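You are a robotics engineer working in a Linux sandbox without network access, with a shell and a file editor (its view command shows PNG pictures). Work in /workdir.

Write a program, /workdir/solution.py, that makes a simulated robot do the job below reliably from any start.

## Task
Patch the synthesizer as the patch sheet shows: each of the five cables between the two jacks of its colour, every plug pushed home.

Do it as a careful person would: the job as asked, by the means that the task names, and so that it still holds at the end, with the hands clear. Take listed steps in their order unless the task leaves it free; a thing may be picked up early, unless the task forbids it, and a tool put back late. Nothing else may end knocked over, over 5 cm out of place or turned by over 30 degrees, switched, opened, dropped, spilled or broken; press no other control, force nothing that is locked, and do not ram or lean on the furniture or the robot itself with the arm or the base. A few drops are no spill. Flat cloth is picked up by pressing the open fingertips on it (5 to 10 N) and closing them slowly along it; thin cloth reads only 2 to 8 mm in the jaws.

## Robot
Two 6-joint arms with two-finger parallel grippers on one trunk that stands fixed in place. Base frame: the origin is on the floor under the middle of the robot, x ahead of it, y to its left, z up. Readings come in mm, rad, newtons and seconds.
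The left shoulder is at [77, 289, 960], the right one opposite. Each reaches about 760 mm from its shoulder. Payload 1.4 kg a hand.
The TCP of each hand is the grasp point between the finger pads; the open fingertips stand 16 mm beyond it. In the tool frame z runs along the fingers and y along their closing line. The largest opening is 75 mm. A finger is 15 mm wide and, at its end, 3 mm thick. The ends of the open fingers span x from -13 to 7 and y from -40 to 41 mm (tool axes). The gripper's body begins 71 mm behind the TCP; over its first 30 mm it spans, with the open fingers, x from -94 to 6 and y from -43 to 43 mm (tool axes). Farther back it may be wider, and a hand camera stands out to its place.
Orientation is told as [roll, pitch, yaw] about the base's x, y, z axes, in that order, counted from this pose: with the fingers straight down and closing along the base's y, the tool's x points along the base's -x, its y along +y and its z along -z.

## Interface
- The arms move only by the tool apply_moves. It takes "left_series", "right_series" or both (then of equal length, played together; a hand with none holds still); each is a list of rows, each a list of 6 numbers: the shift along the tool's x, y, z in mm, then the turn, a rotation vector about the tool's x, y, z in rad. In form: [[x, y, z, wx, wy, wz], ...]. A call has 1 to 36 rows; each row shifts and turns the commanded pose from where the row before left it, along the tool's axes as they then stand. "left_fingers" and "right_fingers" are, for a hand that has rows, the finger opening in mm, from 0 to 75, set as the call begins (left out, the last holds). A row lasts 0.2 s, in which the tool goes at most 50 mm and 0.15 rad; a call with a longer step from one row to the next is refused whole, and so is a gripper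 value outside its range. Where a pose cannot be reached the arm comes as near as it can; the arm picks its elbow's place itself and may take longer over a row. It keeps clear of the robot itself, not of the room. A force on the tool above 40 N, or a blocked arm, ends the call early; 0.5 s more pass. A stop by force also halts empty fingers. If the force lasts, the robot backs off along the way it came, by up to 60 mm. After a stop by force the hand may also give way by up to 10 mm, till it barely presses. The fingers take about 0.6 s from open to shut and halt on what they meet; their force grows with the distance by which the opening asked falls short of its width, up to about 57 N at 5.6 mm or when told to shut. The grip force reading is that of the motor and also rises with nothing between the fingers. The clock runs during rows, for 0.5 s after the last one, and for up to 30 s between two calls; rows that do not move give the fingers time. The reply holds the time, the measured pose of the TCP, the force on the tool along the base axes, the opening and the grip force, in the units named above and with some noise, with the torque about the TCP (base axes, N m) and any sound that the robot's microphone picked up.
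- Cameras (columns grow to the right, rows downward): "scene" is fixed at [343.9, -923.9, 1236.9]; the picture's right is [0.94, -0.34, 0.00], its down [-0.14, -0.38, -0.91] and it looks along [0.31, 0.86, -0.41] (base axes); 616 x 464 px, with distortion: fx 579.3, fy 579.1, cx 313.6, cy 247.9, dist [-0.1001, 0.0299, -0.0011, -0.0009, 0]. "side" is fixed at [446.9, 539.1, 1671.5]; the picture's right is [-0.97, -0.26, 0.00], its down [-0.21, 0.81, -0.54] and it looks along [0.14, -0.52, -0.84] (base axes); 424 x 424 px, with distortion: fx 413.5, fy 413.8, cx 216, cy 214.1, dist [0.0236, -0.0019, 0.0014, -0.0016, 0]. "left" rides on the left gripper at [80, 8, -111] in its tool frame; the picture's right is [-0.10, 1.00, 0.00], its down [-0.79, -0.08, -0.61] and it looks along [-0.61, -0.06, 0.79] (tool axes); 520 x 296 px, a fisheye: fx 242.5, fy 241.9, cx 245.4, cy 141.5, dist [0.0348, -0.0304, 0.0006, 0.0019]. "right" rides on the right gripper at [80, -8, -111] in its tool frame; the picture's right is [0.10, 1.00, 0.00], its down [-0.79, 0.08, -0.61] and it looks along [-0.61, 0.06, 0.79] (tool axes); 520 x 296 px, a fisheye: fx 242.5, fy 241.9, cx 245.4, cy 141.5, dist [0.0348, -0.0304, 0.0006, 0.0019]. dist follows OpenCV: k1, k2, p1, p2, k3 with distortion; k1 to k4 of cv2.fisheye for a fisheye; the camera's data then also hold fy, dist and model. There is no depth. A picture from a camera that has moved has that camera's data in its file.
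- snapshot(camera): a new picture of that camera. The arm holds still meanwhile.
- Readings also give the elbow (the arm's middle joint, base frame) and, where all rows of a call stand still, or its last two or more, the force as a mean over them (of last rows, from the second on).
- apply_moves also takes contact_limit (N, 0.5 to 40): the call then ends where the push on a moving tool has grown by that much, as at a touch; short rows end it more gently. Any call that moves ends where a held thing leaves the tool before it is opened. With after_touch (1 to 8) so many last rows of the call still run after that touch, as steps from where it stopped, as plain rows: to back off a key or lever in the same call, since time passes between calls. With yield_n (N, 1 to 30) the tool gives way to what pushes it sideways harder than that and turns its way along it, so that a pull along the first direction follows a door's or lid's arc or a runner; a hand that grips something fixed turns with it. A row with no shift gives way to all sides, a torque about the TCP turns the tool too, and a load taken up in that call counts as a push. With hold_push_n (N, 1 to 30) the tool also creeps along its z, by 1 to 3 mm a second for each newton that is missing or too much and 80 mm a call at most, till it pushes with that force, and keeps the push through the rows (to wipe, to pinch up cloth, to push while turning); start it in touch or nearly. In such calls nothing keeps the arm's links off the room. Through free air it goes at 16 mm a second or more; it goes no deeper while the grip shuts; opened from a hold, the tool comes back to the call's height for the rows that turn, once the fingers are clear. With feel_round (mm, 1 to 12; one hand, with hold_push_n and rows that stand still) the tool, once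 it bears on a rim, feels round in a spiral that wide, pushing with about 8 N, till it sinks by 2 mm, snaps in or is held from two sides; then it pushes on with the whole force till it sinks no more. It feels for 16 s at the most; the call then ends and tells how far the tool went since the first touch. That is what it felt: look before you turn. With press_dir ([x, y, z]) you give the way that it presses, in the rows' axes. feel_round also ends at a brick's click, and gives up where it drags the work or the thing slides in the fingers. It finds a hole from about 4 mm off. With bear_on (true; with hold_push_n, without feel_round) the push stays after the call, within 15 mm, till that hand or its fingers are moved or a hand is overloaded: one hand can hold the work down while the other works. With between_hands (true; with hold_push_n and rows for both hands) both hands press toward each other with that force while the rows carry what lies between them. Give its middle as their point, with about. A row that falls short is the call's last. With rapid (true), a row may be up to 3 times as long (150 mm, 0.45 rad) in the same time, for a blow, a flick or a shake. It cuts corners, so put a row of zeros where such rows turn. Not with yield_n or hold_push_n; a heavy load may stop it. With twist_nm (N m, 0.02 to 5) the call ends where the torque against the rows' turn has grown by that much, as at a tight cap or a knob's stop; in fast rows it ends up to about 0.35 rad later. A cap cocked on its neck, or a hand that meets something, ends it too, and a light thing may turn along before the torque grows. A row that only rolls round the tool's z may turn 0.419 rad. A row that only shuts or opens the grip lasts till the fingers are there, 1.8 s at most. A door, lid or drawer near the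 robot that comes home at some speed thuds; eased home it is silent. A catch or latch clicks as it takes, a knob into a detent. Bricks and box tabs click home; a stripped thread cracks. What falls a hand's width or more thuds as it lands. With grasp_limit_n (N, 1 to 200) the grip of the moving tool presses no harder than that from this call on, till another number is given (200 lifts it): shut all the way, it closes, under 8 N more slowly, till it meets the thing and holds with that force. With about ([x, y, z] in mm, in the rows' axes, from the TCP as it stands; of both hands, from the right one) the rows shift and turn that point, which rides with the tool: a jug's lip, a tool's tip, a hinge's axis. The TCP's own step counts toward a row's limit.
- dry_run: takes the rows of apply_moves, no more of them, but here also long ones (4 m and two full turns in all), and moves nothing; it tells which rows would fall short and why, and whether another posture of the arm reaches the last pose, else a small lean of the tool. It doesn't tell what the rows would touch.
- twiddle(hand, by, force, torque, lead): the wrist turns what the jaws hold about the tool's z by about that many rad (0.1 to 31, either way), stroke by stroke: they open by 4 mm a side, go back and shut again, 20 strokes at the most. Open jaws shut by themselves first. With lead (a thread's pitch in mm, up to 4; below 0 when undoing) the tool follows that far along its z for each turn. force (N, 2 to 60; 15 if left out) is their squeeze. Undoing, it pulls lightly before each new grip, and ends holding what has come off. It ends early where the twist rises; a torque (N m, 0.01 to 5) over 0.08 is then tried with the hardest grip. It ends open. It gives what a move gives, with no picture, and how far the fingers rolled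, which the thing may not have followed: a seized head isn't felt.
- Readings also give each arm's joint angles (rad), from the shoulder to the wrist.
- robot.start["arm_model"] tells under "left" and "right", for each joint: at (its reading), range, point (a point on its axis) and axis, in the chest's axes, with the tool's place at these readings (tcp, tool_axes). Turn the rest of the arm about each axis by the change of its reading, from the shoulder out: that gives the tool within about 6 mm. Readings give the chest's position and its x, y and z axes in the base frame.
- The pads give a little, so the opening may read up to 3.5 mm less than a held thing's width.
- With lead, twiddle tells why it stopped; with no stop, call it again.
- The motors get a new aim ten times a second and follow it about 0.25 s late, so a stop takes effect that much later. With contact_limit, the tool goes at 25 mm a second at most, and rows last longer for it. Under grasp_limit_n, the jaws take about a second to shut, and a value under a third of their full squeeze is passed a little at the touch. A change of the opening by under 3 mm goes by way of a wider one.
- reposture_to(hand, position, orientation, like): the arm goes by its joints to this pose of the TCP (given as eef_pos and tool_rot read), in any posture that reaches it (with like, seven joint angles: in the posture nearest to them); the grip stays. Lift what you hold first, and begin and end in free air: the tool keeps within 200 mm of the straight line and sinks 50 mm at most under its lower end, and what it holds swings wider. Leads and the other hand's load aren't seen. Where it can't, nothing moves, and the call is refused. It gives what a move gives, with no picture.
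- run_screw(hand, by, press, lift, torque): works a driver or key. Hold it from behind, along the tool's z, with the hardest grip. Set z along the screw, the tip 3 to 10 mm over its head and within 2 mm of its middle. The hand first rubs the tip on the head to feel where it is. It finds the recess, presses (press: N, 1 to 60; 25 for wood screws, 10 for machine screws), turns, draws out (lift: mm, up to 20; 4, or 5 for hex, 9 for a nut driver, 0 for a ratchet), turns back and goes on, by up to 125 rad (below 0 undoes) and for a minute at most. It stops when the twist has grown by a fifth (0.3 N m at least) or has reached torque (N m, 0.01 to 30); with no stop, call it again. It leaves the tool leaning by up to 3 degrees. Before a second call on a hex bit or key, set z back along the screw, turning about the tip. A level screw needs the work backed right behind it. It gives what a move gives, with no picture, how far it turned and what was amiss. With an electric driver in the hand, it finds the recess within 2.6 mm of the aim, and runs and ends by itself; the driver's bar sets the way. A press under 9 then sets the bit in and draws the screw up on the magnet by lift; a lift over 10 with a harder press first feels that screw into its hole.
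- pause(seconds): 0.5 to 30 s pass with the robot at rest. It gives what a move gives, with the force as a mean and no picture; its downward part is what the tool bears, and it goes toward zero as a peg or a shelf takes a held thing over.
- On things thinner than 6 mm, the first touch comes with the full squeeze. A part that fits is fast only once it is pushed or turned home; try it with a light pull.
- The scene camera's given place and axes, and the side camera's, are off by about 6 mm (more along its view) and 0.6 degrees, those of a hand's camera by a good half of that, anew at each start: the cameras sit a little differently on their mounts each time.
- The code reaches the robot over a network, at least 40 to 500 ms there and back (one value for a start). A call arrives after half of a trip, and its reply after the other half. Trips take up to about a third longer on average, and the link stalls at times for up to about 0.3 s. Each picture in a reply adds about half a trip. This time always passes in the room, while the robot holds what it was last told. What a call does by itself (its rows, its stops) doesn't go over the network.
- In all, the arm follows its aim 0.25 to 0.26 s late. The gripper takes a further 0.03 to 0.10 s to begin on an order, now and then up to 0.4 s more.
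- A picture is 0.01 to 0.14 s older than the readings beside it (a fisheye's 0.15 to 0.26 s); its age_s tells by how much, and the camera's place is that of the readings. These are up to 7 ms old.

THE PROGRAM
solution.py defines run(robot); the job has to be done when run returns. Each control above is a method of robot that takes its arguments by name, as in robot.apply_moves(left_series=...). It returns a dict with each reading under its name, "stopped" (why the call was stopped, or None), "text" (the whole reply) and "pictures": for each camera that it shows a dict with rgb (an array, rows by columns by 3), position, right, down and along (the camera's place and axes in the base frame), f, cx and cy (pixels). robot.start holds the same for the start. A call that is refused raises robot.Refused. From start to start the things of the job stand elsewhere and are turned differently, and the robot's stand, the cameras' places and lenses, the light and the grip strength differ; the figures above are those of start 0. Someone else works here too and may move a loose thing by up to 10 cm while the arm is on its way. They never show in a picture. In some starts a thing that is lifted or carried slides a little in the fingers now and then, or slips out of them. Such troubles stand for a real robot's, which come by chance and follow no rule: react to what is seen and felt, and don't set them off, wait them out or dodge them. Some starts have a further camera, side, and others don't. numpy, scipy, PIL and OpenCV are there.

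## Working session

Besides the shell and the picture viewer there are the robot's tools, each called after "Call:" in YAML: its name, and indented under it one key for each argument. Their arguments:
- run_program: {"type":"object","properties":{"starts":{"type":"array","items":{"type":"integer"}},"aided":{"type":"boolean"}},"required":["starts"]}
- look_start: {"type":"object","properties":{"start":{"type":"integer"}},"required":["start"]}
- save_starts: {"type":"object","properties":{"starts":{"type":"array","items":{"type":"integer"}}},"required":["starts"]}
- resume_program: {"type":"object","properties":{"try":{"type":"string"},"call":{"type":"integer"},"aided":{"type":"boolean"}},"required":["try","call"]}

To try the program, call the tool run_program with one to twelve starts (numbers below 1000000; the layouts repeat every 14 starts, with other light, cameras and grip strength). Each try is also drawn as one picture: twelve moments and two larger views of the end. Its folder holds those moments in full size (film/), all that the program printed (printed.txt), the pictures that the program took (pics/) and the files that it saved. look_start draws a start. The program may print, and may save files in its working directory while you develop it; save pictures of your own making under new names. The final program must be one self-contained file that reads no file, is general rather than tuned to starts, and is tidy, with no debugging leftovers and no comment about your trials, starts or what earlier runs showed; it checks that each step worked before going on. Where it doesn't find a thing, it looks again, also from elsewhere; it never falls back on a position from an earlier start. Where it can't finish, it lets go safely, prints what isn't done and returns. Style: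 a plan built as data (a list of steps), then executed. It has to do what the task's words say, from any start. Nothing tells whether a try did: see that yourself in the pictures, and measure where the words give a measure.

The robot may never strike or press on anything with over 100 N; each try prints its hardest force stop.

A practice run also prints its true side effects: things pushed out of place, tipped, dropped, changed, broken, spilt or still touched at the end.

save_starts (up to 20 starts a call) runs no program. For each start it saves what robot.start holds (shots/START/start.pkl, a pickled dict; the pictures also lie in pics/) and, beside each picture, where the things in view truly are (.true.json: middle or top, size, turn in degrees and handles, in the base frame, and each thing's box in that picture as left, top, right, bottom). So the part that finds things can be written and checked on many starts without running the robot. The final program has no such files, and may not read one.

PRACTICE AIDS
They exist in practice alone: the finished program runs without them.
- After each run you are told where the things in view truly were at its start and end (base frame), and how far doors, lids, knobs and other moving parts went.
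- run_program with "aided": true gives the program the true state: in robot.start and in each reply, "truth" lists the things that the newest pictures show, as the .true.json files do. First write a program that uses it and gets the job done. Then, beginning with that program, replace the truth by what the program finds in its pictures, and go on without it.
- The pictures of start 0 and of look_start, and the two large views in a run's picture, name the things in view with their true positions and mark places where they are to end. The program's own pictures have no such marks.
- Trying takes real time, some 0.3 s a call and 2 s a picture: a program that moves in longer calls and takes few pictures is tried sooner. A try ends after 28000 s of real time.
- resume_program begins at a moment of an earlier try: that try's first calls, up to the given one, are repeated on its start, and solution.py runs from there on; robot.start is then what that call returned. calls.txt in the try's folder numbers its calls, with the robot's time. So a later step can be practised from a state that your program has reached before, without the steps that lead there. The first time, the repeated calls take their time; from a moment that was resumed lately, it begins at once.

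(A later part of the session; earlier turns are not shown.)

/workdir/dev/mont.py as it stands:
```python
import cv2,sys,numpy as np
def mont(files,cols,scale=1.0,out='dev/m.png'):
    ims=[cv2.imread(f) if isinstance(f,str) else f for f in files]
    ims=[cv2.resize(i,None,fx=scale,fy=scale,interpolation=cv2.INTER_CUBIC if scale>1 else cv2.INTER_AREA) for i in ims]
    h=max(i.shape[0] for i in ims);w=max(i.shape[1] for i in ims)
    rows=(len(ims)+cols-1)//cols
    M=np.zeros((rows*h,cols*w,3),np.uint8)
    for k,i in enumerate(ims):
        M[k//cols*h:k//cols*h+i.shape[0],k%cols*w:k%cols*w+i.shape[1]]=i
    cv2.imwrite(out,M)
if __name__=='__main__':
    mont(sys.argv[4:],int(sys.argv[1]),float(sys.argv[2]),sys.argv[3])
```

View /workdir/dev/m2.png

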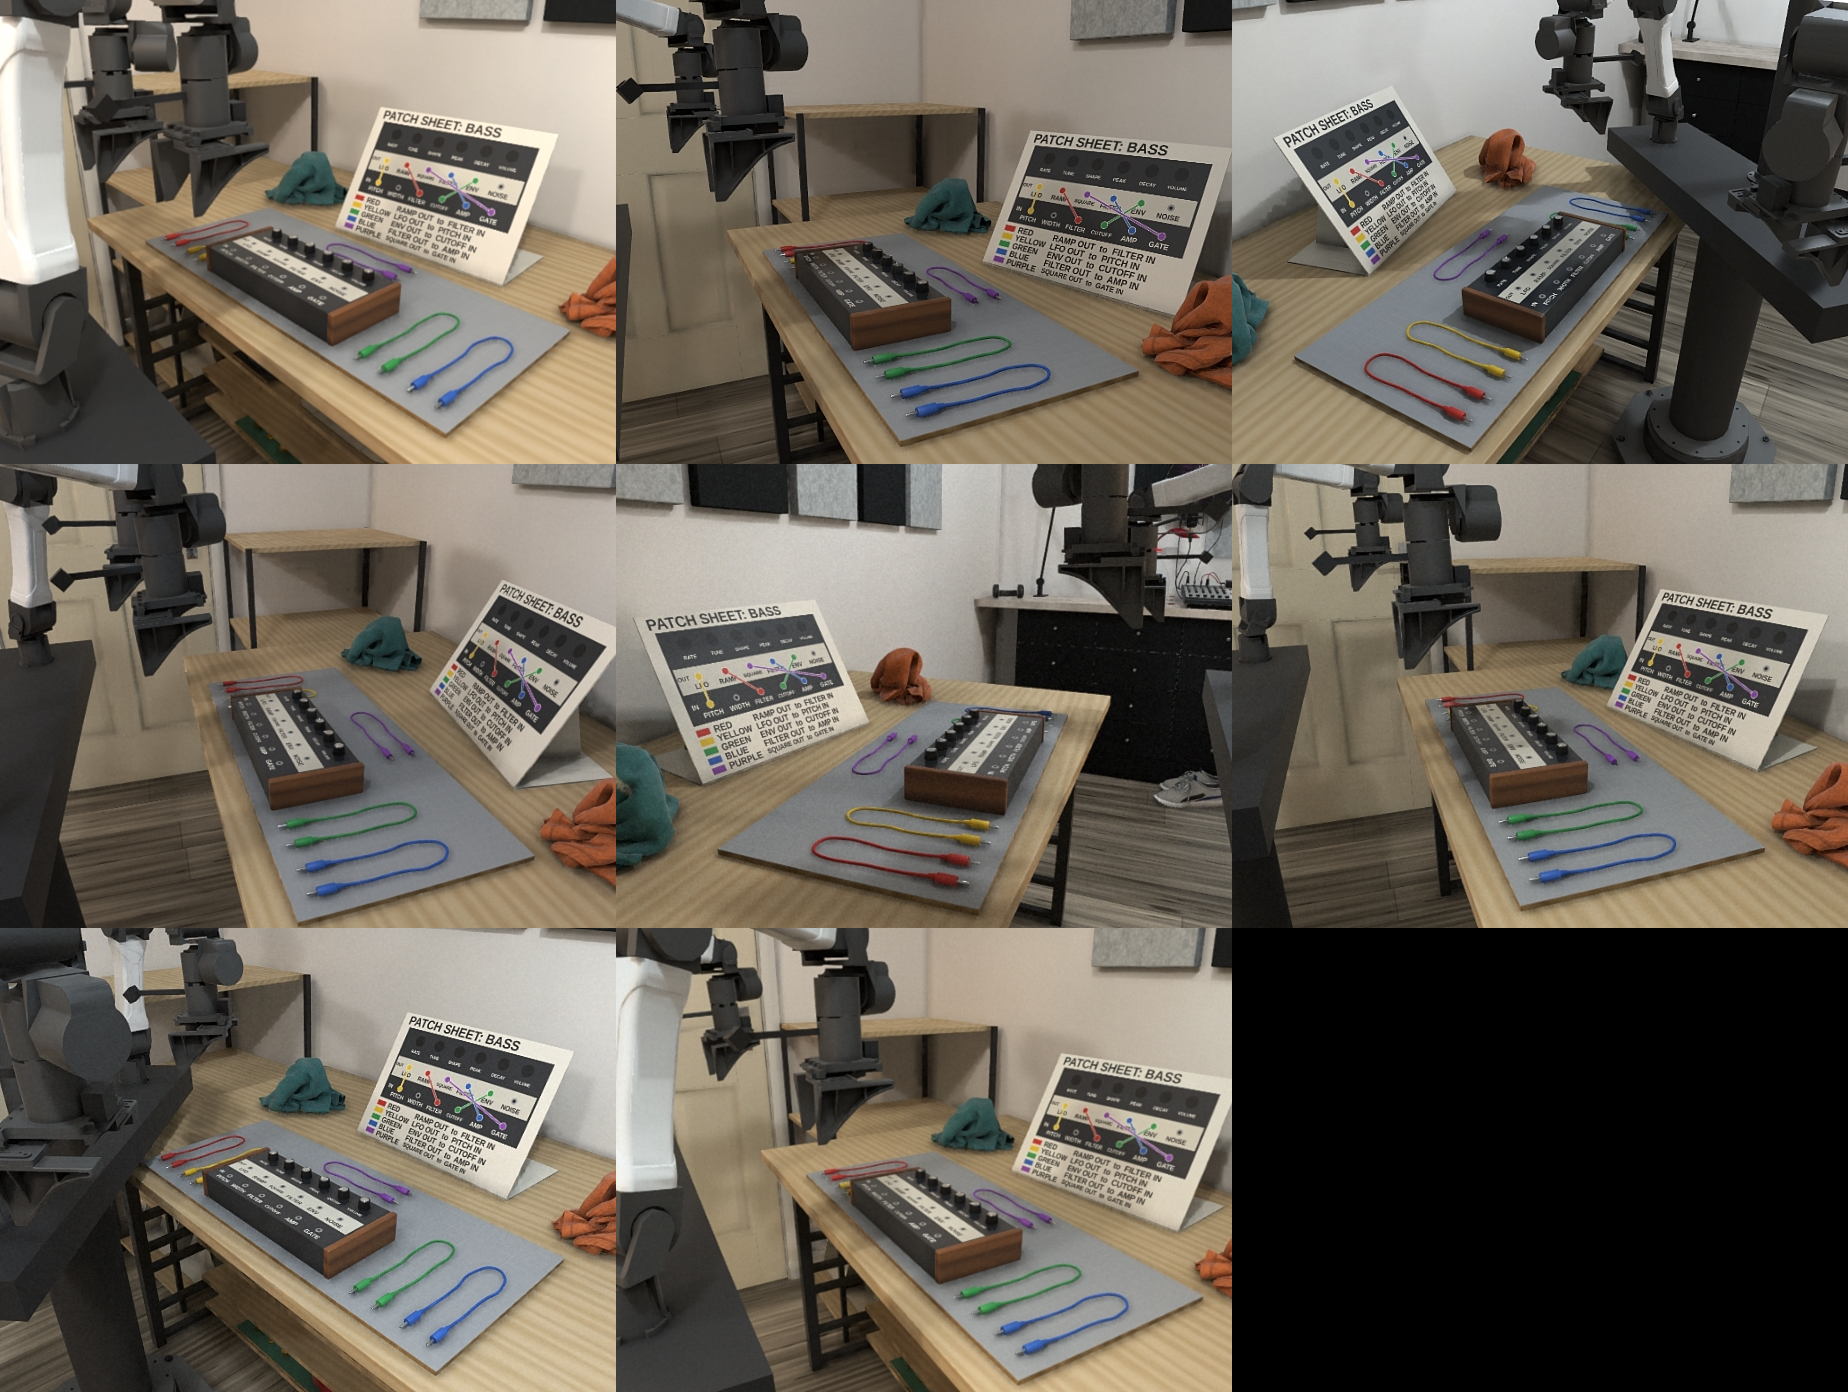

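```bash
cd /workdir; cat > dev/kin.py <<'E'
import numpy as np, pickle
from scipy.spatial.transform import Rotation as Rot
def rot(v): return Rot.from_rotvec(v).as_matrix()
R0=np.diag([-1.,1,-1])
class Kin:
    def __init__(s,m,chest=(0,0,960.)):
        s.m=m; s.chest=np.array(chest)
        idx=[0,1,3,4,5,6]
        s.at=np.array(m['at'])[idx]; s.pt=np.array(m['point'])[idx]; s.ax=np.array(m['axis'])[idx]
        s.ax/=np.linalg.norm(s.ax,axis=1)[:,None]
        s.rng=np.array(m['range'])[idx]
    def fk(s,q,full=False):
        R=np.eye(3);t=np.zeros(3);P=[];A=[]
        for i in range(6):
            P.append(R@s.pt[i]+t+s.chest);A.append(R@s.ax[i])
            r=rot(s.ax[i]*(q[i]-s.at[i])); t=R@(s.pt[i]-r@s.pt[i])+t; R=R@r
        p=R@s.m['tcp']+t+s.chest; Rt=R@np.array(s.m['tool_axes']).T
        return (p,Rt,np.array(P),np.array(A)) if full else (p,Rt)
if __name__=='__main__':
    np.set_printoptions(precision=3,suppress=True)
    for st in (0,8):
      d=pickle.load(open(f'shots/{st}/start.pkl','rb'))
      for h in ('left','right'):
        k=Kin(d['arm_model'][h])
        print(h);
        for x in k.fk([0,0,np.pi/2,0,np.pi/2,0],True): print(x)
E
python3 dev/kin.py
```

```text
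left
[ 565.278  300.034 1239.908]
[[-0. -0.  1.]
 [ 0.  1.  0.]
 [-1.  0. -0.]]
[[  60.     300.     919.1  ]
 [  79.942  299.975  960.   ]
 [  79.999  300.037 1224.033]
 [ 324.99   299.958 1283.956]
 [ 398.942  299.992 1323.503]
 [ 434.291  300.063 1283.952]]
[[ 0.  0. -1.]
 [-0.  1.  0.]
 [-0.  1.  0.]
 [-0.  1.  0.]
 [ 0.  0.  1.]
 [-1. -0.  0.]]
right
[ 565.31  -300.01  1239.894]
[[-0.  0.  1.]
 [-0.  1. -0.]
 [-1. -0. -0.]]
[[  60.    -300.     919.1  ]
 [  80.026 -299.992  960.   ]
 [  80.031 -299.979 1224.022]
 [ 325.032 -300.021 1283.949]
 [ 399.061 -299.975 1323.437]
 [ 434.335 -300.039 1283.982]]
[[ 0.  0.  1.]
 [ 0.  1.  0.]
 [ 0.  1. -0.]
 [ 0.  1. -0.]
 [-0.  0. -1.]
 [ 1. -0. -0.]]
left
[ 565.292  300.047 1240.061]
[[ 0.  0.  1.]
 [-0.  1. -0.]
 [-1. -0.  0.]]
[[  60.     300.     919.1  ]
 [  80.023  299.965  960.   ]
 [  80.022  299.978 1223.984]
 [ 324.972  300.023 1284.052]
 [ 399.038  300.026 1323.584]
 [ 434.274  300.    1284.033]]
[[ 0.  0. -1.]
 [-0.  1.  0.]
 [-0.  1.  0.]
 [-0.  1.  0.]
 [-0. -0.  1.]
 [-1.  0. -0.]]
right
[ 565.375 -299.985 1240.125]
[[ 0. -0.  1.]
 [-0.  1. -0.]
 [-1.  0.  0.]]
[[  60.    -300.     919.1  ]
 [  79.997 -299.926  960.   ]
 [  80.022 -300.001 1223.981]
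 [ 325.001 -300.    1284.078]
 [ 399.009 -300.018 1323.576]
 [ 434.303 -299.953 1284.118]]
[[ 0.  0.  1.]
 [-0.  1.  0.]
 [-0.  1.  0.]
 [-0.  1.  0.]
 [ 0.  0. -1.]
 [ 1. -0.  0.]]
```

```bash
cd /workdir; cat > dev/base.py <<'E'
import numpy as np, cv2, pickle, os, time
from scipy.spatial.transform import Rotation as Rot
np.set_printoptions(precision=2,suppress=True,linewidth=160)
def rot(v): return Rot.from_rotvec(v).as_matrix()
def rotvec(R): return Rot.from_matrix(R).as_rotvec()
def unit(v): v=np.asarray(v,float); return v/np.linalg.norm(v)
DOWN=np.diag([-1.,1,-1])
def R_of(rpy): return Rot.from_euler('xyz',rpy).as_matrix()@DOWN
def rpy_of(R): return Rot.from_matrix(R@DOWN.T).as_euler('xyz')
def tool(yaw,tilt,roll=0):
    "yaw deg; tilt deg forward"
    return rot([0,0,np.radians(yaw)])@rot([0,-np.radians(tilt),0])@DOWN@rot([0,0,np.radians(roll)])
RNG=np.array([[-2.58,2.58],[-1.535,2.059],[0.035,3.054],[-1.535,1.535],[-1.535,1.535],[-2.059,2.059]])
def ik(hand,p,R):
    b=np.array([60,300. if hand=='left' else -300.,960])
    W=p+R@[-44,0,-166.3]-b
    a=np.arctan2(W[1],W[0]); n=np.array([-np.sin(a),np.cos(a),0]); e=np.array([np.cos(a),np.sin(a),0])
    z=R[:,2]; psi=np.arcsin(np.clip(z@n,-1,1)); u=unit(z-n*(z@n))
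    J=W-74*u; r=J@e-20; h=J[2]; D=np.hypot(r,h); L1=264;L2=np.hypot(245,60)
    if D>L1+L2 or D<60: return None,L1+L2-D
    q2=np.arctan2(r,h)-np.arccos((L1**2+D*D-L2**2)/(2*L1*D))
    q3=np.pi-np.arccos((L1**2+L2**2-D*D)/(2*L1*L2))+np.arctan2(60,245)
    q4=(np.arctan2(u@e,u[2])-q2-q3+np.pi)%(2*np.pi)-np.pi
    x0=np.cross(n,u); y0=np.cross(z,x0)
    q6=np.arctan2(R[:,0]@y0,R[:,0]@x0)
    q=np.array([a,q2,q3,q4,psi,q6])
    return q,L1+L2-D
def margin(hand,p,R):
    q,m=ik(hand,p,R)
    if q is None: return m,None
    return m,np.min(np.minimum(q-RNG[:,0],RNG[:,1]-q))
class Arm:
    def __init__(s,robot,hand):
        s.robot=robot;s.hand=hand;s.read(robot.start);s.cp,s.cR=s.p.copy(),s.R.copy()
    def read(s,r):
        s.r=r;h=s.hand
        s.p=np.array(r[h+'_eef_pos'],float);s.R=R_of(r[h+'_tool_rot']);s.F=np.array(r[h+'_ft_force']);s.w=r[h+'_gripper_width']
    def rows(s,p,R,step=35,ang=0.12,n=None):
        d=rotvec(s.cR.T@R)
        n=n or max(1,int(np.ceil(max(np.linalg.norm(p-s.cp)/step,np.linalg.norm(d)/ang))))
        out=[];dp=(p-s.cp)/n;Rc=s.cR
        for i in range(n):
            out.append([float(x) for x in np.r_[Rc.T@dp,d/n]]);Rc=Rc@rot(d/n)
        return out
    def go(s,p,R=None,fingers=None,step=35,ang=0.12,n=None,tail=0,**kw):
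        p=np.array(p,float);R=s.cR if R is None else R
        rows=s.rows(p,R,step,ang,n)+[[0]*6]*tail
        if fingers is not None: kw[s.hand+'_fingers']=fingers
        for i in range(0,len(rows),36):
            r=s.robot.apply_moves(**{s.hand+'_series':rows[i:i+36]},**kw)
        s.cp,s.cR=p,R; s.read(r)
        print(s.hand,'t',r['t'],'cmd',p,'err',s.p-p,'rot',np.degrees(rotvec(s.R@R.T)),'F',s.F,'w',s.w,r['stopped'])
        return r
E
cat > dev/t1.py <<'E'
from base import *
d=pickle.load(open('../shots/0/start.pkl','rb'))
for h in('left','right'):
    print(ik(h,np.array(d[h+'_eef_pos']),R_of(d[h+'_tool_rot'])),d[h+'_joint angles'])
for h,p in (('left',(478,168,750)),('left',(478,307,750)),('right',(478,-407,750)),('right',(478,-268,750))):
    for t in (0,-10,-15,-20,-25):
        R=tool(0,t);print(h,p,t,margin(h,p-R[:,2]*11,R))
for h,p in (('right',(688,-125,750)),('right',(732,-125,750)),('left',(710,50,747)),('right',(710,50,747))):
    for t in (30,40,50,60):
      for y in (-30,0,20,45,60):
        R=tool(y,t);m=margin(h,p-R[:,2]*11,R)
        if m[0]>0: print(h,p,t,y,m)
E
cd dev; python3 t1.py; cd ..
cat dev/base.py > solution.py; cat >> solution.py <<'E'
def run(robot):
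    print(os.getcwd(), os.listdir('.'), os.path.exists('/workdir/dev'))
    print(robot.start.get('truth'))
    L=Arm(robot,'left');Rr=Arm(robot,'right')
    r=L.go([330,300,980],tool(0,0)); print(r['text']); print(r['pictures'].keys())
    r=Rr.go([470,-60,900],tool(15,30)); 
    for i in range(3): Rr.go(Rr.cp)
    robot.snapshot(camera='right')
    Rr.go([500,-40,850],tool(0,45),fingers=12)
    r=robot.snapshot(camera='right'); print(r['text']); print(r.get('truth'))
    robot.snapshot(camera='scene')
    for d in ([2,0,0],[2,0,0],[2,0,0],[-2,0,0],[-2,0,0],[-2,0,0],[0,2,0],[0,2,0],[0,2,0],[0,-2,0],[0,-2,0],[0,-2,0],[0,0,2],[0,0,2],[0,0,2],[0,0,-2],[0,0,-2],[0,0,-2]):
        Rr.go(Rr.cp+d)
    L.go([440,200,900],tool(-70,50))
    robot.snapshot(camera='left')
    robot.snapshot(camera='scene')
E
```

```text
(array([-0.58,  0.34,  1.43,  1.37, -0.01, -0.57]), np.float64(87.96808079693972)) [0.578, 0.337, 0.0, 1.426, 1.374, 1.566, 0.572]
(array([-0.58,  0.08,  1.74,  1.32, -0.01, -0.57]), np.float64(137.65469171895575)) [-0.576, 0.084, 0.0, 1.737, 1.316, 1.578, -0.574]
left (478, 168, 750) 0 (np.float64(53.90437282891071), np.float64(0.5874319936697121))
left (478, 168, 750) -10 (np.float64(13.41051283554907), np.float64(0.2099463970517481))
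left (478, 168, 750) -15 (np.float64(-6.086502930788811), None)
left (478, 168, 750) -20 (np.float64(-24.977031173668934), None)
left (478, 168, 750) -25 (np.float64(-43.189673520569386), None)
left (478, 307, 750) 0 (np.float64(72.26184751037448), np.float64(0.6603729717492619))
left (478, 307, 750) -10 (np.float64(30.30493546844832), np.float64(0.3210190302292417))
left (478, 307, 750) -15 (np.float64(10.200764924384657), np.float64(0.10417151168824446))
left (478, 307, 750) -20 (np.float64(-9.218443741655847), None)
left (478, 307, 750) -25 (np.float64(-27.885957677613305), None)
right (478, -407, 750) 0 (np.float64(60.13741513987168), np.float64(0.6134146565612795))
right (478, -407, 750) -10 (np.float64(19.157889641564168), np.float64(0.2533232597208739))
right (478, -407, 750) -15 (np.float64(-0.5416501737263388), None)
right (478, -407, 750) -20 (np.float64(-19.60903614237145), None)
right (478, -407, 750) -25 (np.float64(-37.97423518850417), None)
right (478, -268, 750) 0 (np.float64(71.21253445719469), np.float64(0.6564720226565031))
right (478, -268, 750) -10 (np.float64(29.34196981736443), np.float64(0.31576130554072335))
right (478, -268, 750) -15 (np.float64(9.27338754318356), np.float64(0.0951864855291864))
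right (478, -268, 750) -20 (np.float64(-10.114959319950572), None)
right (478, -268, 750) -25 (np.float64(-28.756016231038302), None)
right (688, -125, 750) 40 0 (np.float64(7.286946099494401), np.float64(0.5416964724926375))
right (688, -125, 750) 40 20 (np.float64(11.640231834001668), np.float64(0.6308026259517706))
right (688, -125, 750) 50 0 (np.float64(42.365601986252784), np.float64(0.8583998640882793))
right (688, -125, 750) 50 20 (np.float64(47.82324151711725), np.float64(0.8803346103081662))
right (688, -125, 750) 50 45 (np.float64(27.133980582069228), np.float64(0.7869811451100923))
right (688, -125, 750) 50 60 (np.float64(0.042635973727783494), np.float64(0.23088224566313778))
right (688, -125, 750) 60 -30 (np.float64(19.713243995221262), np.float64(0.697197375595797))
right (688, -125, 750) 60 0 (np.float64(70.71954820852557), np.float64(0.9043188324516716))
right (688, -125, 750) 60 20 (np.float64(76.95059001512743), np.float64(0.9221525468801732))
right (688, -125, 750) 60 45 (np.float64(53.42671725687342), np.float64(0.8491735788240082))
right (688, -125, 750) 60 60 (np.float64(22.614504942388066), np.float64(0.7145026260524081))
right (732, -125, 750) 50 0 (np.float64(0.6893697364381524), np.float64(0.30856765230269423))
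right (732, -125, 750) 50 20 (np.float64(5.131850010228504), np.float64(0.4874834744781379))
right (732, -125, 750) 60 0 (np.float64(29.35141286696239), np.float64(0.726842369133702))
right (732, -125, 750) 60 20 (np.float64(34.42339163204042), np.float64(0.7510497138103132))
right (732, -125, 750) 60 45 (np.float64(9.892638406734875), np.float64(0.5974412909035657))
left (710, 50, 747) 50 -30 (np.float64(1.7989116629402133), np.float64(0.37222746718967425))
left (710, 50, 747) 60 -30 (np.float64(30.722377792904524), np.float64(0.7262685131415032))
left (710, 50, 747) 60 0 (np.float64(20.789745335084774), np.float64(0.6727602719345065))
```

Call:
run_program:
  starts: [0]
  aided: true

```text
start 0: the program ran to its end; ended at 26 s after 30 calls; force stops 0; side effects: none; picture: runs/002_start0/film.png
truly, at the start (base frame, mm): red patch cable middle [582.0, 330.0, 746.0]; red patch plug middle [473.0, 352.0, 750.0], turned -90.0 degrees; red patch plug middle [473.0, 308.0, 750.0], turned -90.0 degrees; yellow patch cable middle [582.0, 235.0, 746.0]; yellow patch plug middle [473.0, 257.0, 750.0], turned -90.0 degrees; yellow patch plug middle [473.0, 213.0, 750.0], turned -90.0 degrees; green patch cable middle [582.0, -245.0, 746.0]; green patch plug middle [473.0, -223.0, 750.0], turned -90.0 degrees; green patch plug middle [473.0, -267.0, 750.0], turned -90.0 degrees; blue patch cable middle [582.0, -340.0, 746.0]; blue patch plug middle [473.0, -318.0, 750.0], turned -90.0 degrees; blue patch plug middle [473.0, -362.0, 750.0], turned -90.0 degrees; purple patch cable middle [713.0, 24.0, 746.0]; purple patch plug middle [691.0, -85.0, 750.0], turned 0.0 degrees; purple patch plug middle [735.0, -85.0, 750.0], turned 0.0 degrees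; desk synthesizer middle [528.0, -5.0, 777.0], turned -90.0 degrees
truly, at the end (base frame, mm): red patch cable middle [582.0, 330.0, 746.0]; red patch plug middle [473.0, 352.0, 750.0], turned -90.0 degrees; red patch plug middle [473.0, 308.0, 750.0], turned -90.0 degrees; yellow patch cable middle [582.0, 235.0, 746.0]; yellow patch plug middle [473.0, 257.0, 750.0], turned -90.0 degrees; yellow patch plug middle [473.0, 213.0, 750.0], turned -90.0 degrees; green patch cable middle [582.0, -245.0, 746.0]; green patch plug middle [473.0, -223.0, 750.0], turned -90.0 degrees; green patch plug middle [473.0, -267.0, 750.0], turned -90.0 degrees; blue patch cable middle [582.0, -340.0, 746.0]; blue patch plug middle [473.0, -318.0, 750.0], turned -90.0 degrees; blue patch plug middle [473.0, -362.0, 750.0], turned -90.0 degrees; purple patch cable middle [713.0, 24.0, 746.0]; purple patch plug middle [691.0, -85.0, 750.0], turned 0.0 degrees; purple patch plug middle [735.0, -85.0, 750.0], turned 0.0 degrees; desk synthesizer middle [528.0, -5.0, 777.0], turned -90.0 degrees
rple patch plug', 'centre': [691.0, -85.0, 750.0], 'size': [12.0, 12.0, 48.0], 'yaw': 0.0, 'tilt': 90, 'foot_top_z': [744.0, 756.0]}, {'name': 'purple patch plug', 'centre': [735.0, -85.0, 750.0], 'size': [12.0, 12.0, 48.0], 'yaw': 0.0, 'tilt': 90, 'foot_top_z': [744.0, 756.0]}, {'name': 'desk synthesizer', 'centre': [528.0, -5.0, 777.0], 'size': [344.0, 154.0, 66.0], 'yaw': -90.0, 'tilt': 0, 'foot_top_z': [744.0, 810.0]}]
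right t 9.8 cmd [502. -40. 850.] err [-1.4  0.6  0.9] rot [-0.12  0.19  0.11] F [-0.3 -0.4  0.5] w 11.9 None
right t 10.5 cmd [504. -40. 850.] err [-1.1  0.3  1.3] rot [-0.08  0.08 -0.08] F [-2.  -1.6  0.9] w 11.9 None
right t 11.3 cmd [506. -40. 850.] err [-0.4  0.9  0.8] rot [ 0.    0.02 -0.17] F [-2.2 -1.5  0.4] w 11.9 None
right t 12.1 cmd [504. -40. 850.] err [ 0.   0.5 -0.6] rot [-0.08  0.08 -0.08] F [0.6 1.1 0. ] w 11.9 None
right t 12.8 cmd [502. -40. 850.] err [-0.5  1.  -1.9] rot [-0.29  0.37  0.  ] F [ 1.9  1.5 -0.1] w 11.9 None
right t 13.6 cmd [500. -40. 850.] err [-0.2 -0.9 -2.3] rot [-0.2   0.31  0.08] F [1.7 2.7 0. ] w 11.9 None
right t 14.3 cmd [500. -38. 850.] err [-0.5 -0.4 -1.6] rot [-0.12  0.14  0.28] F [ 0.   0.3 -1. ] w 11.9 None
right t 15.1 cmd [500. -36. 850.] err [0.9 0.7 0.9] rot [ 0.16 -0.21  0.45] F [-1.  -1.1  0.2] w 11.9 None
right t 15.8 cmd [500. -34. 850.] err [0.5 0.5 0.8] rot [ 0.2  -0.32  0.38] F [-1.7 -1.5  0.7] w 11.9 None
right t 16.6 cmd [500. -36. 850.] err [ 0.1  0.2 -0.6] rot [ 0.   -0.09  0.29] F [ 0.7  0.5 -0.9] w 11.9 None
right t 17.4 cmd [500. -38. 850.] err [-0.4  0.  -1.4] rot [-0.12 -0.03  0.05] F [ 1.2  2.  -0.1] w 11.9 None
right t 18.1 cmd [500. -40. 850.] err [-1.  -0.1 -1.7] rot [-0.2   0.08 -0.03] F [ 1.8  1.2 -0.2] w 11.9 None
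right t 18.9 cmd [500. -40. 852.] err [-0.6 -0.9 -2.7] rot [-0.16  0.02 -0.05] F [-0.3 -0.6 -0.8] w 11.9 None
right t 19.6 cmd [500. -40. 854.] err [-0.3  0.2 -2.2] rot [ 0.   -0.21  0.  ] F [ 0.6 -0.1 -0.2] w 11.9 None
right t 20.4 cmd [500. -40. 856.] err [-0.2  0.5 -2. ] rot [ 0.04 -0.21 -0.07] F [ 0.6  0.5 -1.4] w 11.9 None
right t 21.2 cmd [500. -40. 854.] err [ 0.   0.8 -0.2] rot [ 0.04 -0.32 -0.07] F [-0.4 -1.   0.6] w 11.9 None
right t 21.9 cmd [500. -40. 852.] err [-1.   0.3  0.4] rot [-0.04 -0.09  0.07] F [-0.6 -0.6  0.8] w 11.9 None
right t 22.7 cmd [500. -40. 850.] err [-0.6 -0.1  0.8] rot [-0.04 -0.09  0.07] F [ 0.3 -0.9  0.8] w 11.9 None
left t 25.8 cmd [440. 200. 900.] err [-1.5  1.7 -0.2] rot [0.17 0.46 0.46] F [-2.7 -0.2 -0.3] w 75.0 None
```

```bash
cd /workdir; ls runs/002_start0 runs/002_start0/*/; grep -v "^\[{" runs/002_start0/printed.txt | cut -c1-300| head -60; head -12 runs/002_start0/calls.txt | cut -c1-200; python3 dev/mont.py 2 1.7 dev/m.png runs/002_start0/pics/*png
```

```text
runs/002_start0:
calls.txt
film
film.png
pics
printed.txt
solution.py

runs/002_start0/film/:
00_0s.png
01_5s.png
02_5s.png
03_9s.png
04_14s.png
05_14s.png
06_20s.png
07_20s.png
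08_26s.png
09_26s.png
10_26s.png
11_26s.png

runs/002_start0/pics/:
000_left.json
000_left.png
000_right.json
000_right.png
000_scene.json
000_scene.png
000_side.json
000_side.png
007_right.json
007_right.png
009_right.json
009_right.png
010_scene.json
010_scene.png
033_left.json
033_left.png
034_scene.json
034_scene.png
/workdir/runs/002_start0 ['.link', 'solution.py', 'printed.txt', 'pics'] True
left t 1.8 cmd [330. 300. 980.] err [ 0.  -0.1  0.3] rot [0.11 0.29 0.29] F [-0.5 -0.3  0.2] w 75.0 None
t: 1.8
left_eef_pos: [330.0, 299.9, 980.3]
left_tool_rot: [0.002, 0.005, 0.005]
left_ft_force: [-0.5, -0.3, 0.2]
left_ft_torque: [0.0, 0.01, 0.01]
left_gripper_width: 75.0
left_grip_force: 0.0
left_joint angles: [0.0, 0.162, 0.0, 1.649, 1.333, 1.573, 0.007]
left_elbow: [123.0, 299.8, 1220.0]
right_eef_pos: [263.1, -462.4, 980.4]
right_tool_rot: [-0.011, 0.0, -0.003]
right_ft_force: [0.5, -1.5, 0.0]
right_ft_torque: [0.0, 0.0, -0.01]
right_gripper_width: 75.0
right_grip_force: 0.0
right_joint angles: [-0.576, 0.084, 0.0, 1.737, 1.316, 1.58, -0.574]
right_elbow: [95.1, -323.1, 1223.0]
left joints allow a turn about the tool's z of: [2.094, -2.094]
chest position: [-0.2, 0.1, 960.1]
chest axes: [[1.0, 0.0, 0.0], [0.0, 1.0, 0.0], [0.0, 0.0, 1.0]]
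dict_keys([])
right t 5.1 cmd [470. -60. 900.] err [-2.3 -0.2  1.6] rot [-0.09 -0.05  0.24] F [-2.3 -2.1  0.3] w 75.0 None
right t 5.9 cmd [470. -60. 900.] err [-2.2  0.   1.7] rot [-0.09 -0.05  0.24] F [-1.9 -0.9 -1.2] w 75.0 None
right t 6.6 cmd [470. -60. 900.] err [-2.2  0.   1.7] rot [-0.09 -0.05  0.24] F [-1.  -0.2  0. ] w 75.0 None
right t 7.4 cmd [470. -60. 900.] err [-2.2  0.   1.7] rot [-0.09 -0.05  0.24] F [-1.5 -1.7  0.6] w 75.0 None
right t 8.8 cmd [500. -40. 850.] err [-0.3  0.5  2. ] rot [-0.08  0.19  0.21] F [1.  0.4 0.8] w 11.9 None
taken
right t 9.8 cmd [502. -40. 850.] err [-1.4  0.6  0.9] rot [-0.12  0.19  0.11] F [-0.3 -0.4  0.5] w 11.9 None
right t 10.5 cmd [504. -40. 850.] err [-1.1  0.3  1.3] rot [-0.08  0.08 -0.08] F [-2.  -1.6  0.9] w 11.9 None
right t 11.3 cmd [506. -40. 850.] err [-0.4  0.9  0.8] rot [ 0.    0.02 -0.17] F [-2.2 -1.5  0.4] w 11.9 None
right t 12.1 cmd [504. -40. 850.] err [ 0.   0.5 -0.6] rot [-0.08  0.08 -0.08] F [0.6 1.1 0. ] w 11.9 None
right t 12.8 cmd [502. -40. 850.] err [-0.5  1.  -1.9] rot [-0.29  0.37  0.  ] F [ 1.9  1.5 -0.1] w 11.9 None
right t 13.6 cmd [500. -40. 850.] err [-0.2 -0.9 -2.3] rot [-0.2   0.31  0.08] F [1.7 2.7 0. ] w 11.9 None
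right t 14.3 cmd [500. -38. 850.] err [-0.5 -0.4 -1.6] rot [-0.12  0.14  0.28] F [ 0.   0.3 -1. ] w 11.9 None
right t 15.1 cmd [500. -36. 850.] err [0.9 0.7 0.9] rot [ 0.16 -0.21  0.45] F [-1.  -1.1  0.2] w 11.9 None
right t 15.8 cmd [500. -34. 850.] err [0.5 0.5 0.8] rot [ 0.2  -0.32  0.38] F [-1.7 -1.5  0.7] w 11.9 None
right t 16.6 cmd [500. -36. 850.] err [ 0.1  0.2 -0.6] rot [ 0.   -0.09  0.29] F [ 0.7  0.5 -0.9] w 11.9 None
right t 17.4 cmd [500. -38. 850.] err [-0.4  0.  -1.4] rot [-0.12 -0.03  0.05] F [ 1.2  2.  -0.1] w 11.9 None
right t 18.1 cmd [500. -40. 850.] err [-1.  -0.1 -1.7] rot [-0.2   0.08 -0.03] F [ 1.8  1.2 -0.2] w 11.9 None
right t 18.9 cmd [500. -40. 852.] err [-0.6 -0.9 -2.7] rot [-0.16  0.02 -0.05] F [-0.3 -0.6 -0.8] w 11.9 None
right t 19.6 cmd [500. -40. 854.] err [-0.3  0.2 -2.2] rot [ 0.   -0.21  0.  ] F [ 0.6 -0.1 -0.2] w 11.9 None
right t 20.4 cmd [500. -40. 856.] err [-0.2  0.5 -2. ] rot [ 0.04 -0.21 -0.07] F [ 0.6  0.5 -1.4] w 11.9 None
right t 21.2 cmd [500. -40. 854.] err [ 0.   0.8 -0.2] rot [ 0.04 -0.32 -0.07] F [-0.4 -1.   0.6] w 11.9 None
right t 21.9 cmd [500. -40. 852.] err [-1.   0.3  0.4] rot [-0.04 -0.09  0.07] F [-0.6 -0.6  0.8] w 11.9 None
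right t 22.7 cmd [500. -40. 850.] err [-0.6 -0.1  0.8] rot [-0.04 -0.09  0.07] F [ 0.3 -0.9  0.8] w 11.9 None
left t 25.8 cmd [440. 200. 900.] err [-1.5  1.7 -0.2] rot [0.17 0.46 0.46] F [-2.7 -0.2 -0.3] w 75.0 None
1 1.8 s apply_moves
2 5.1 s apply_moves
3 5.9 s apply_moves
4 6.6 s apply_moves
5 7.4 s apply_moves
6 7.5 s snapshot
7 8.8 s apply_moves
8 8.9 s snapshot
9 9.0 s snapshot
10 9.8 s apply_moves
11 10.5 s apply_moves
12 11.3 s apply_moves
```

View /workdir/dev/m.png

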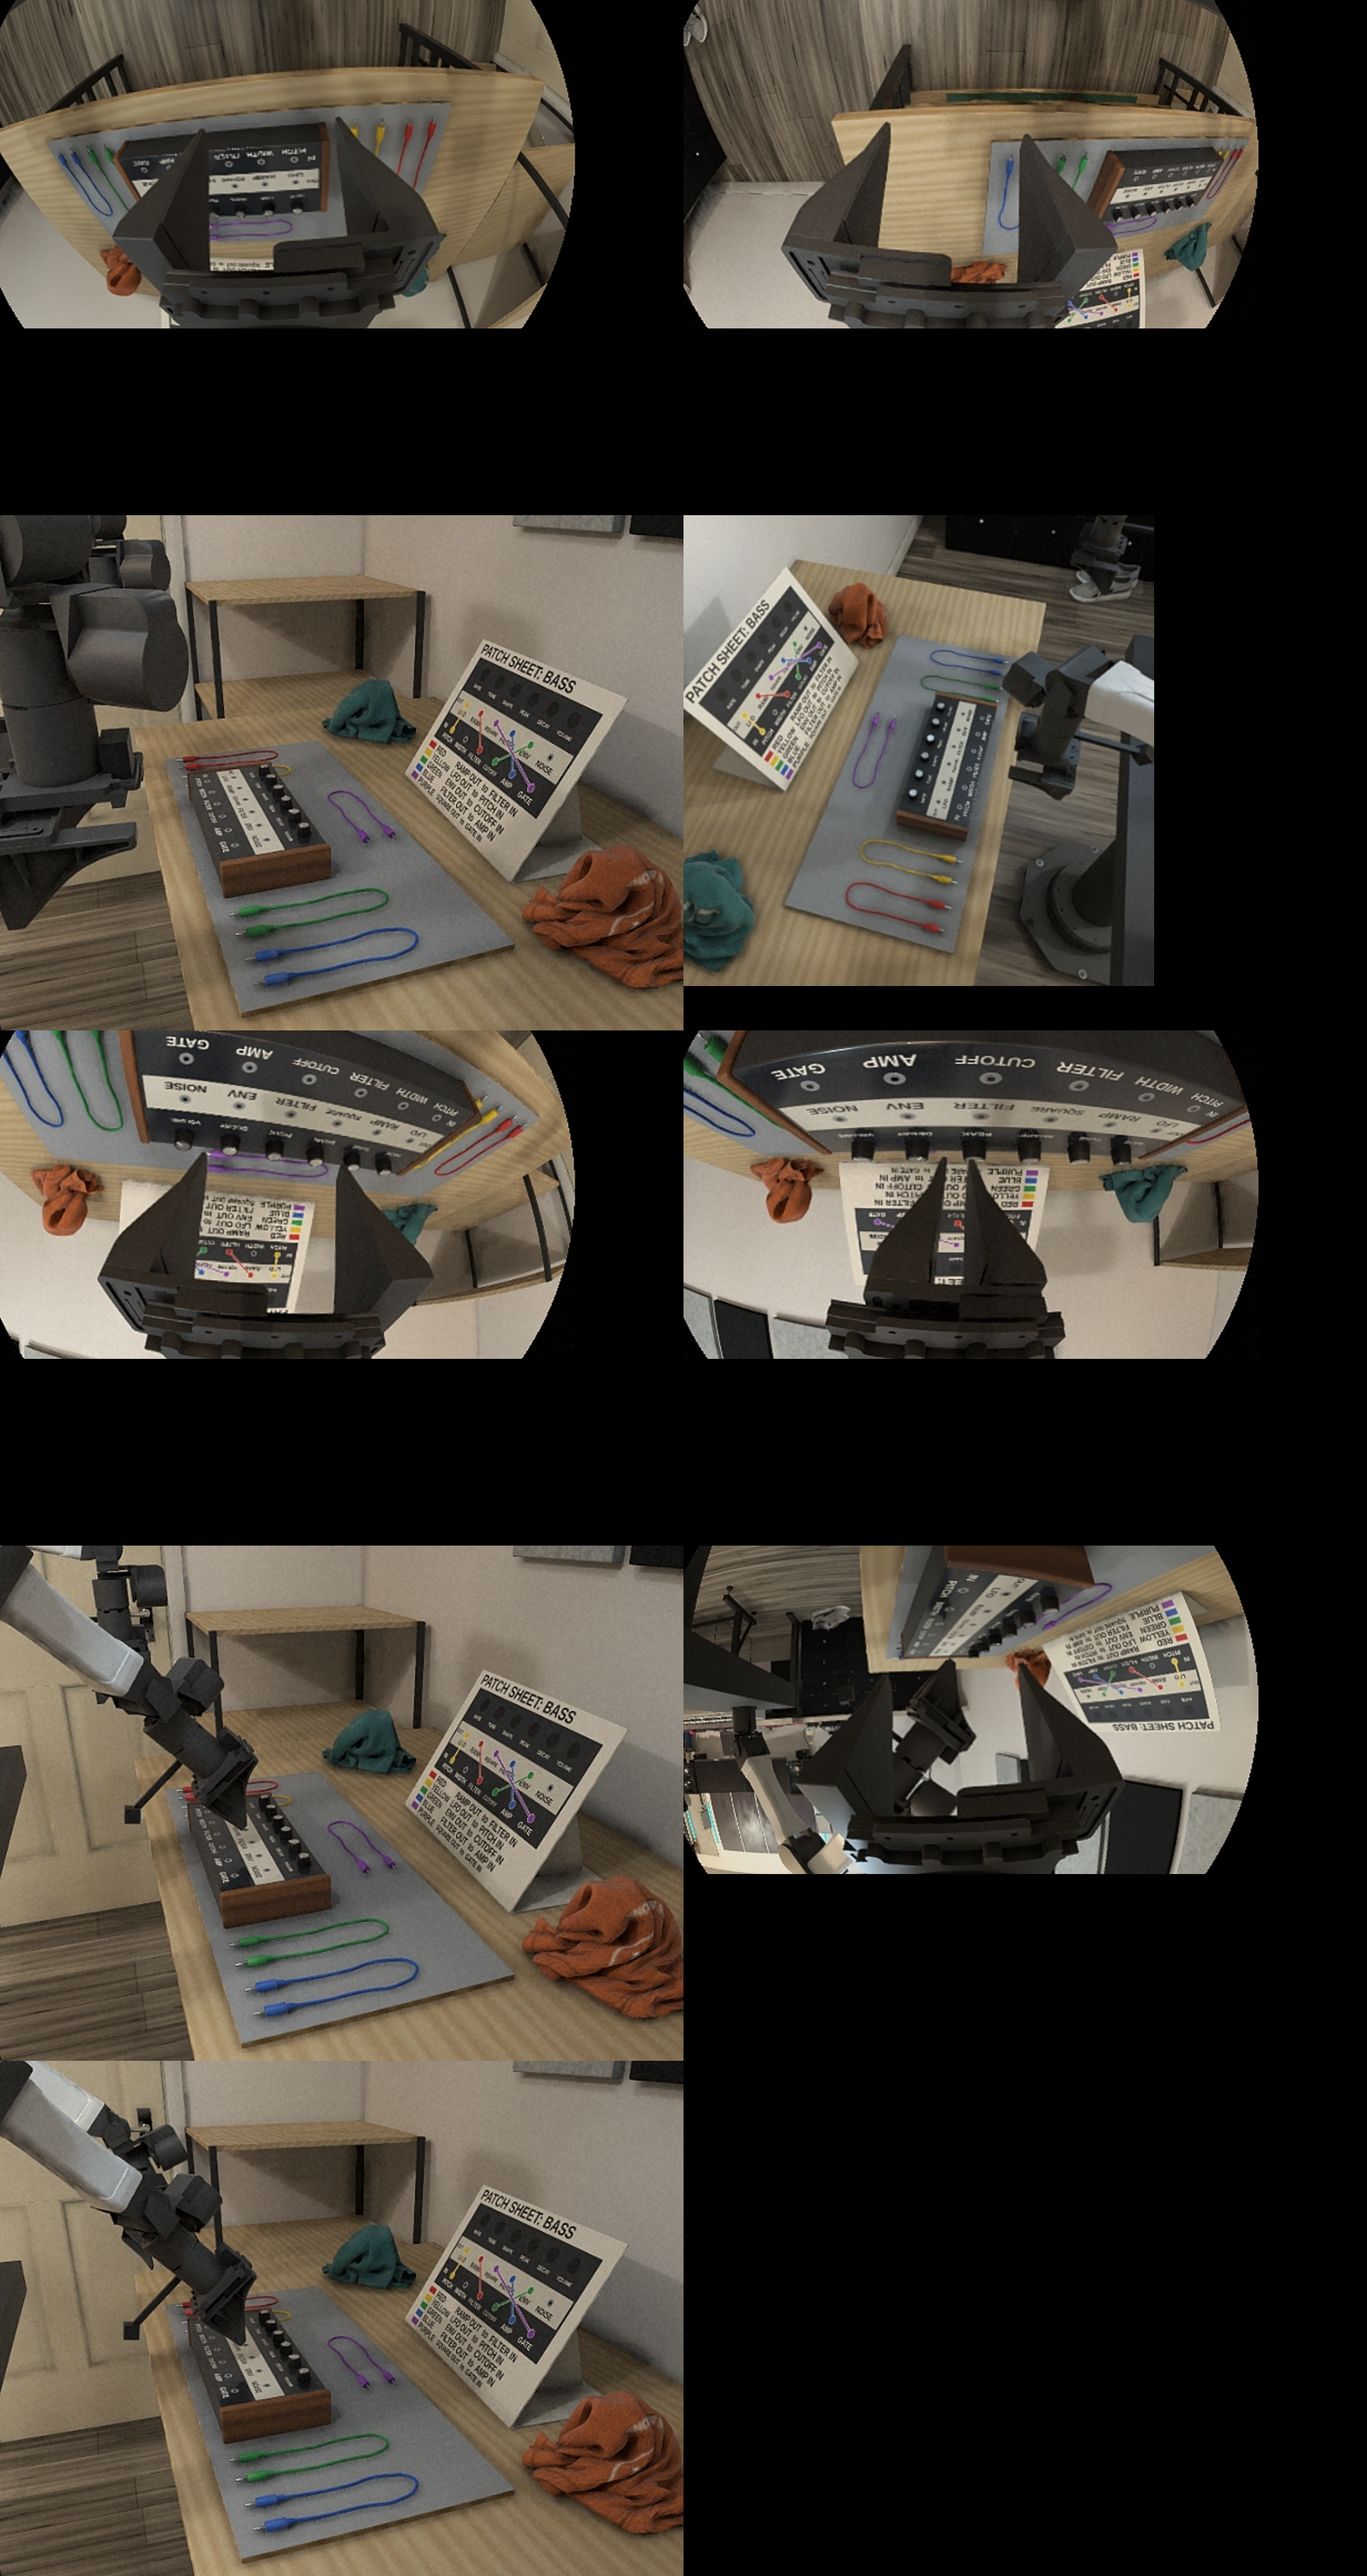

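```bash
cd /workdir; cat >> dev/base.py <<'E'
class Cam:
    def __init__(s,d,rgb=None):
        s.d=d; s.p=np.array(d['position'],float)
        U,_,V=np.linalg.svd(np.array([d['right'],d['down'],d['along']],float).T); s.R=U@V
        s.f=np.array([d['f'],d.get('fy',d['f'])]); s.c=np.array([d['cx'],d['cy']]); s.k=np.array(d['dist'],float); s.fish=d.get('model')=='fisheye'
        s.rgb=d.get('rgb') if rgb is None else rgb
    def lens(s,q):
        k=s.k
        if s.fish:
            r=np.hypot(q[...,0],q[...,1]);t=np.arctan2(r,q[...,2]);t2=t*t
            m=t*(1+t2*(k[0]+t2*(k[1]+t2*(k[2]+t2*k[3]))))/np.maximum(r,1e-9)
            return q[...,:2]*m[...,None]*s.f+s.c
        x=q[...,0]/q[...,2];y=q[...,1]/q[...,2];r2=x*x+y*y;m=1+r2*(k[0]+r2*(k[1]+r2*k[4]))
        return np.stack([x*m+2*k[2]*x*y+k[3]*(r2+2*x*x),y*m+k[2]*(r2+2*y*y)+2*k[3]*x*y],-1)*s.f+s.c
    def project(s,P): return s.lens((np.asarray(P,float)-s.p)@s.R)
    def rays_cam(s,uv):
        uv=np.asarray(uv,float);n=(uv-s.c)/s.f;k=s.k
        if s.fish:
            rd=np.linalg.norm(n,axis=-1);t=rd.copy()
            for _ in range(12):
                t2=np.minimum(t*t,2.4);t=rd/(1+t2*(k[0]+t2*(k[1]+t2*(k[2]+t2*k[3]))))
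            return np.concatenate([n*(np.sin(t)/np.maximum(rd,1e-9))[...,None],np.cos(t)[...,None]],-1)
        q=np.concatenate([n,np.ones(n.shape[:-1]+(1,))],-1)
        for _ in range(10): q[...,:2]+=(uv-s.lens(q))/s.f
        return q/np.linalg.norm(q,axis=-1,keepdims=True)
    def rays(s,uv): return s.rays_cam(uv)@s.R.T
    def onplane(s,uv,z):
        r=s.rays(uv);return s.p+r*((z-s.p[2])/r[...,2])[...,None]
    def top(s,x0,x1,y0,y1,z,res=1.):
        X,Y=np.meshgrid(np.arange(x1,x0,-res),np.arange(y1,y0,-res),indexing='ij')
        uv=s.project(np.stack([X,Y,np.full_like(X,z)],-1)).astype(np.float32)
        return cv2.remap(s.rgb,uv[...,0],uv[...,1],cv2.INTER_CUBIC)
def loadcam(f):
    import json
    return Cam(json.load(open(f.replace('.png','.json'))),cv2.imread(f)[...,::-1].copy())
LOG=[]
def snap(robot,cam,last=None):
    r=robot.snapshot(camera=cam)
    LOG.append(dict(cam=cam,pic=r['pictures'][cam],truth=r.get('truth'),state={k:v for k,v in (last or {}).items() if k not in('pictures','text','truth')},own={k:v for k,v in r.items() if k not in('pictures','truth')}))
    pickle.dump(LOG,open('log.pkl','wb'))
    return r
E
cat dev/base.py > solution.py; cat >> solution.py <<'E'
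def run(robot):
    L=Arm(robot,'left');Rr=Arm(robot,'right')
    L.go([300,350,1000],tool(0,0))
    for p,y,t in (([420,-100,980],10,-10),([450,-60,900],10,0),([470,-100,860],30,5),([500,-20,880],0,20),([520,-60,850],-20,35),([520,40,850],20,45),([480,-100,860],0,55),([480,-170,880],70,10),([460,-250,800],0,0),([460,-300,790],10,-10)):
        R=tool(y,t);print(margin('right',np.array(p),R))
        r=Rr.go(p,R,fingers=24,tail=1);snap(robot,'right',r)
    Rr.go([400,-350,1000],tool(0,0))
    for p,y,t in (([420,80,980],-10,-10),([450,60,900],-10,0),([470,100,860],-30,5),([500,20,880],0,20),([520,60,850],20,35),([520,-20,850],-20,45),([480,100,860],0,55),([480,170,880],-70,10),([460,230,800],0,0),([460,300,790],-10,-10)):
        R=tool(y,t);print(margin('left',np.array(p),R))
        r=L.go(p,R,fingers=24,tail=1);snap(robot,'left',r)
E
```

```text
(no output)
```

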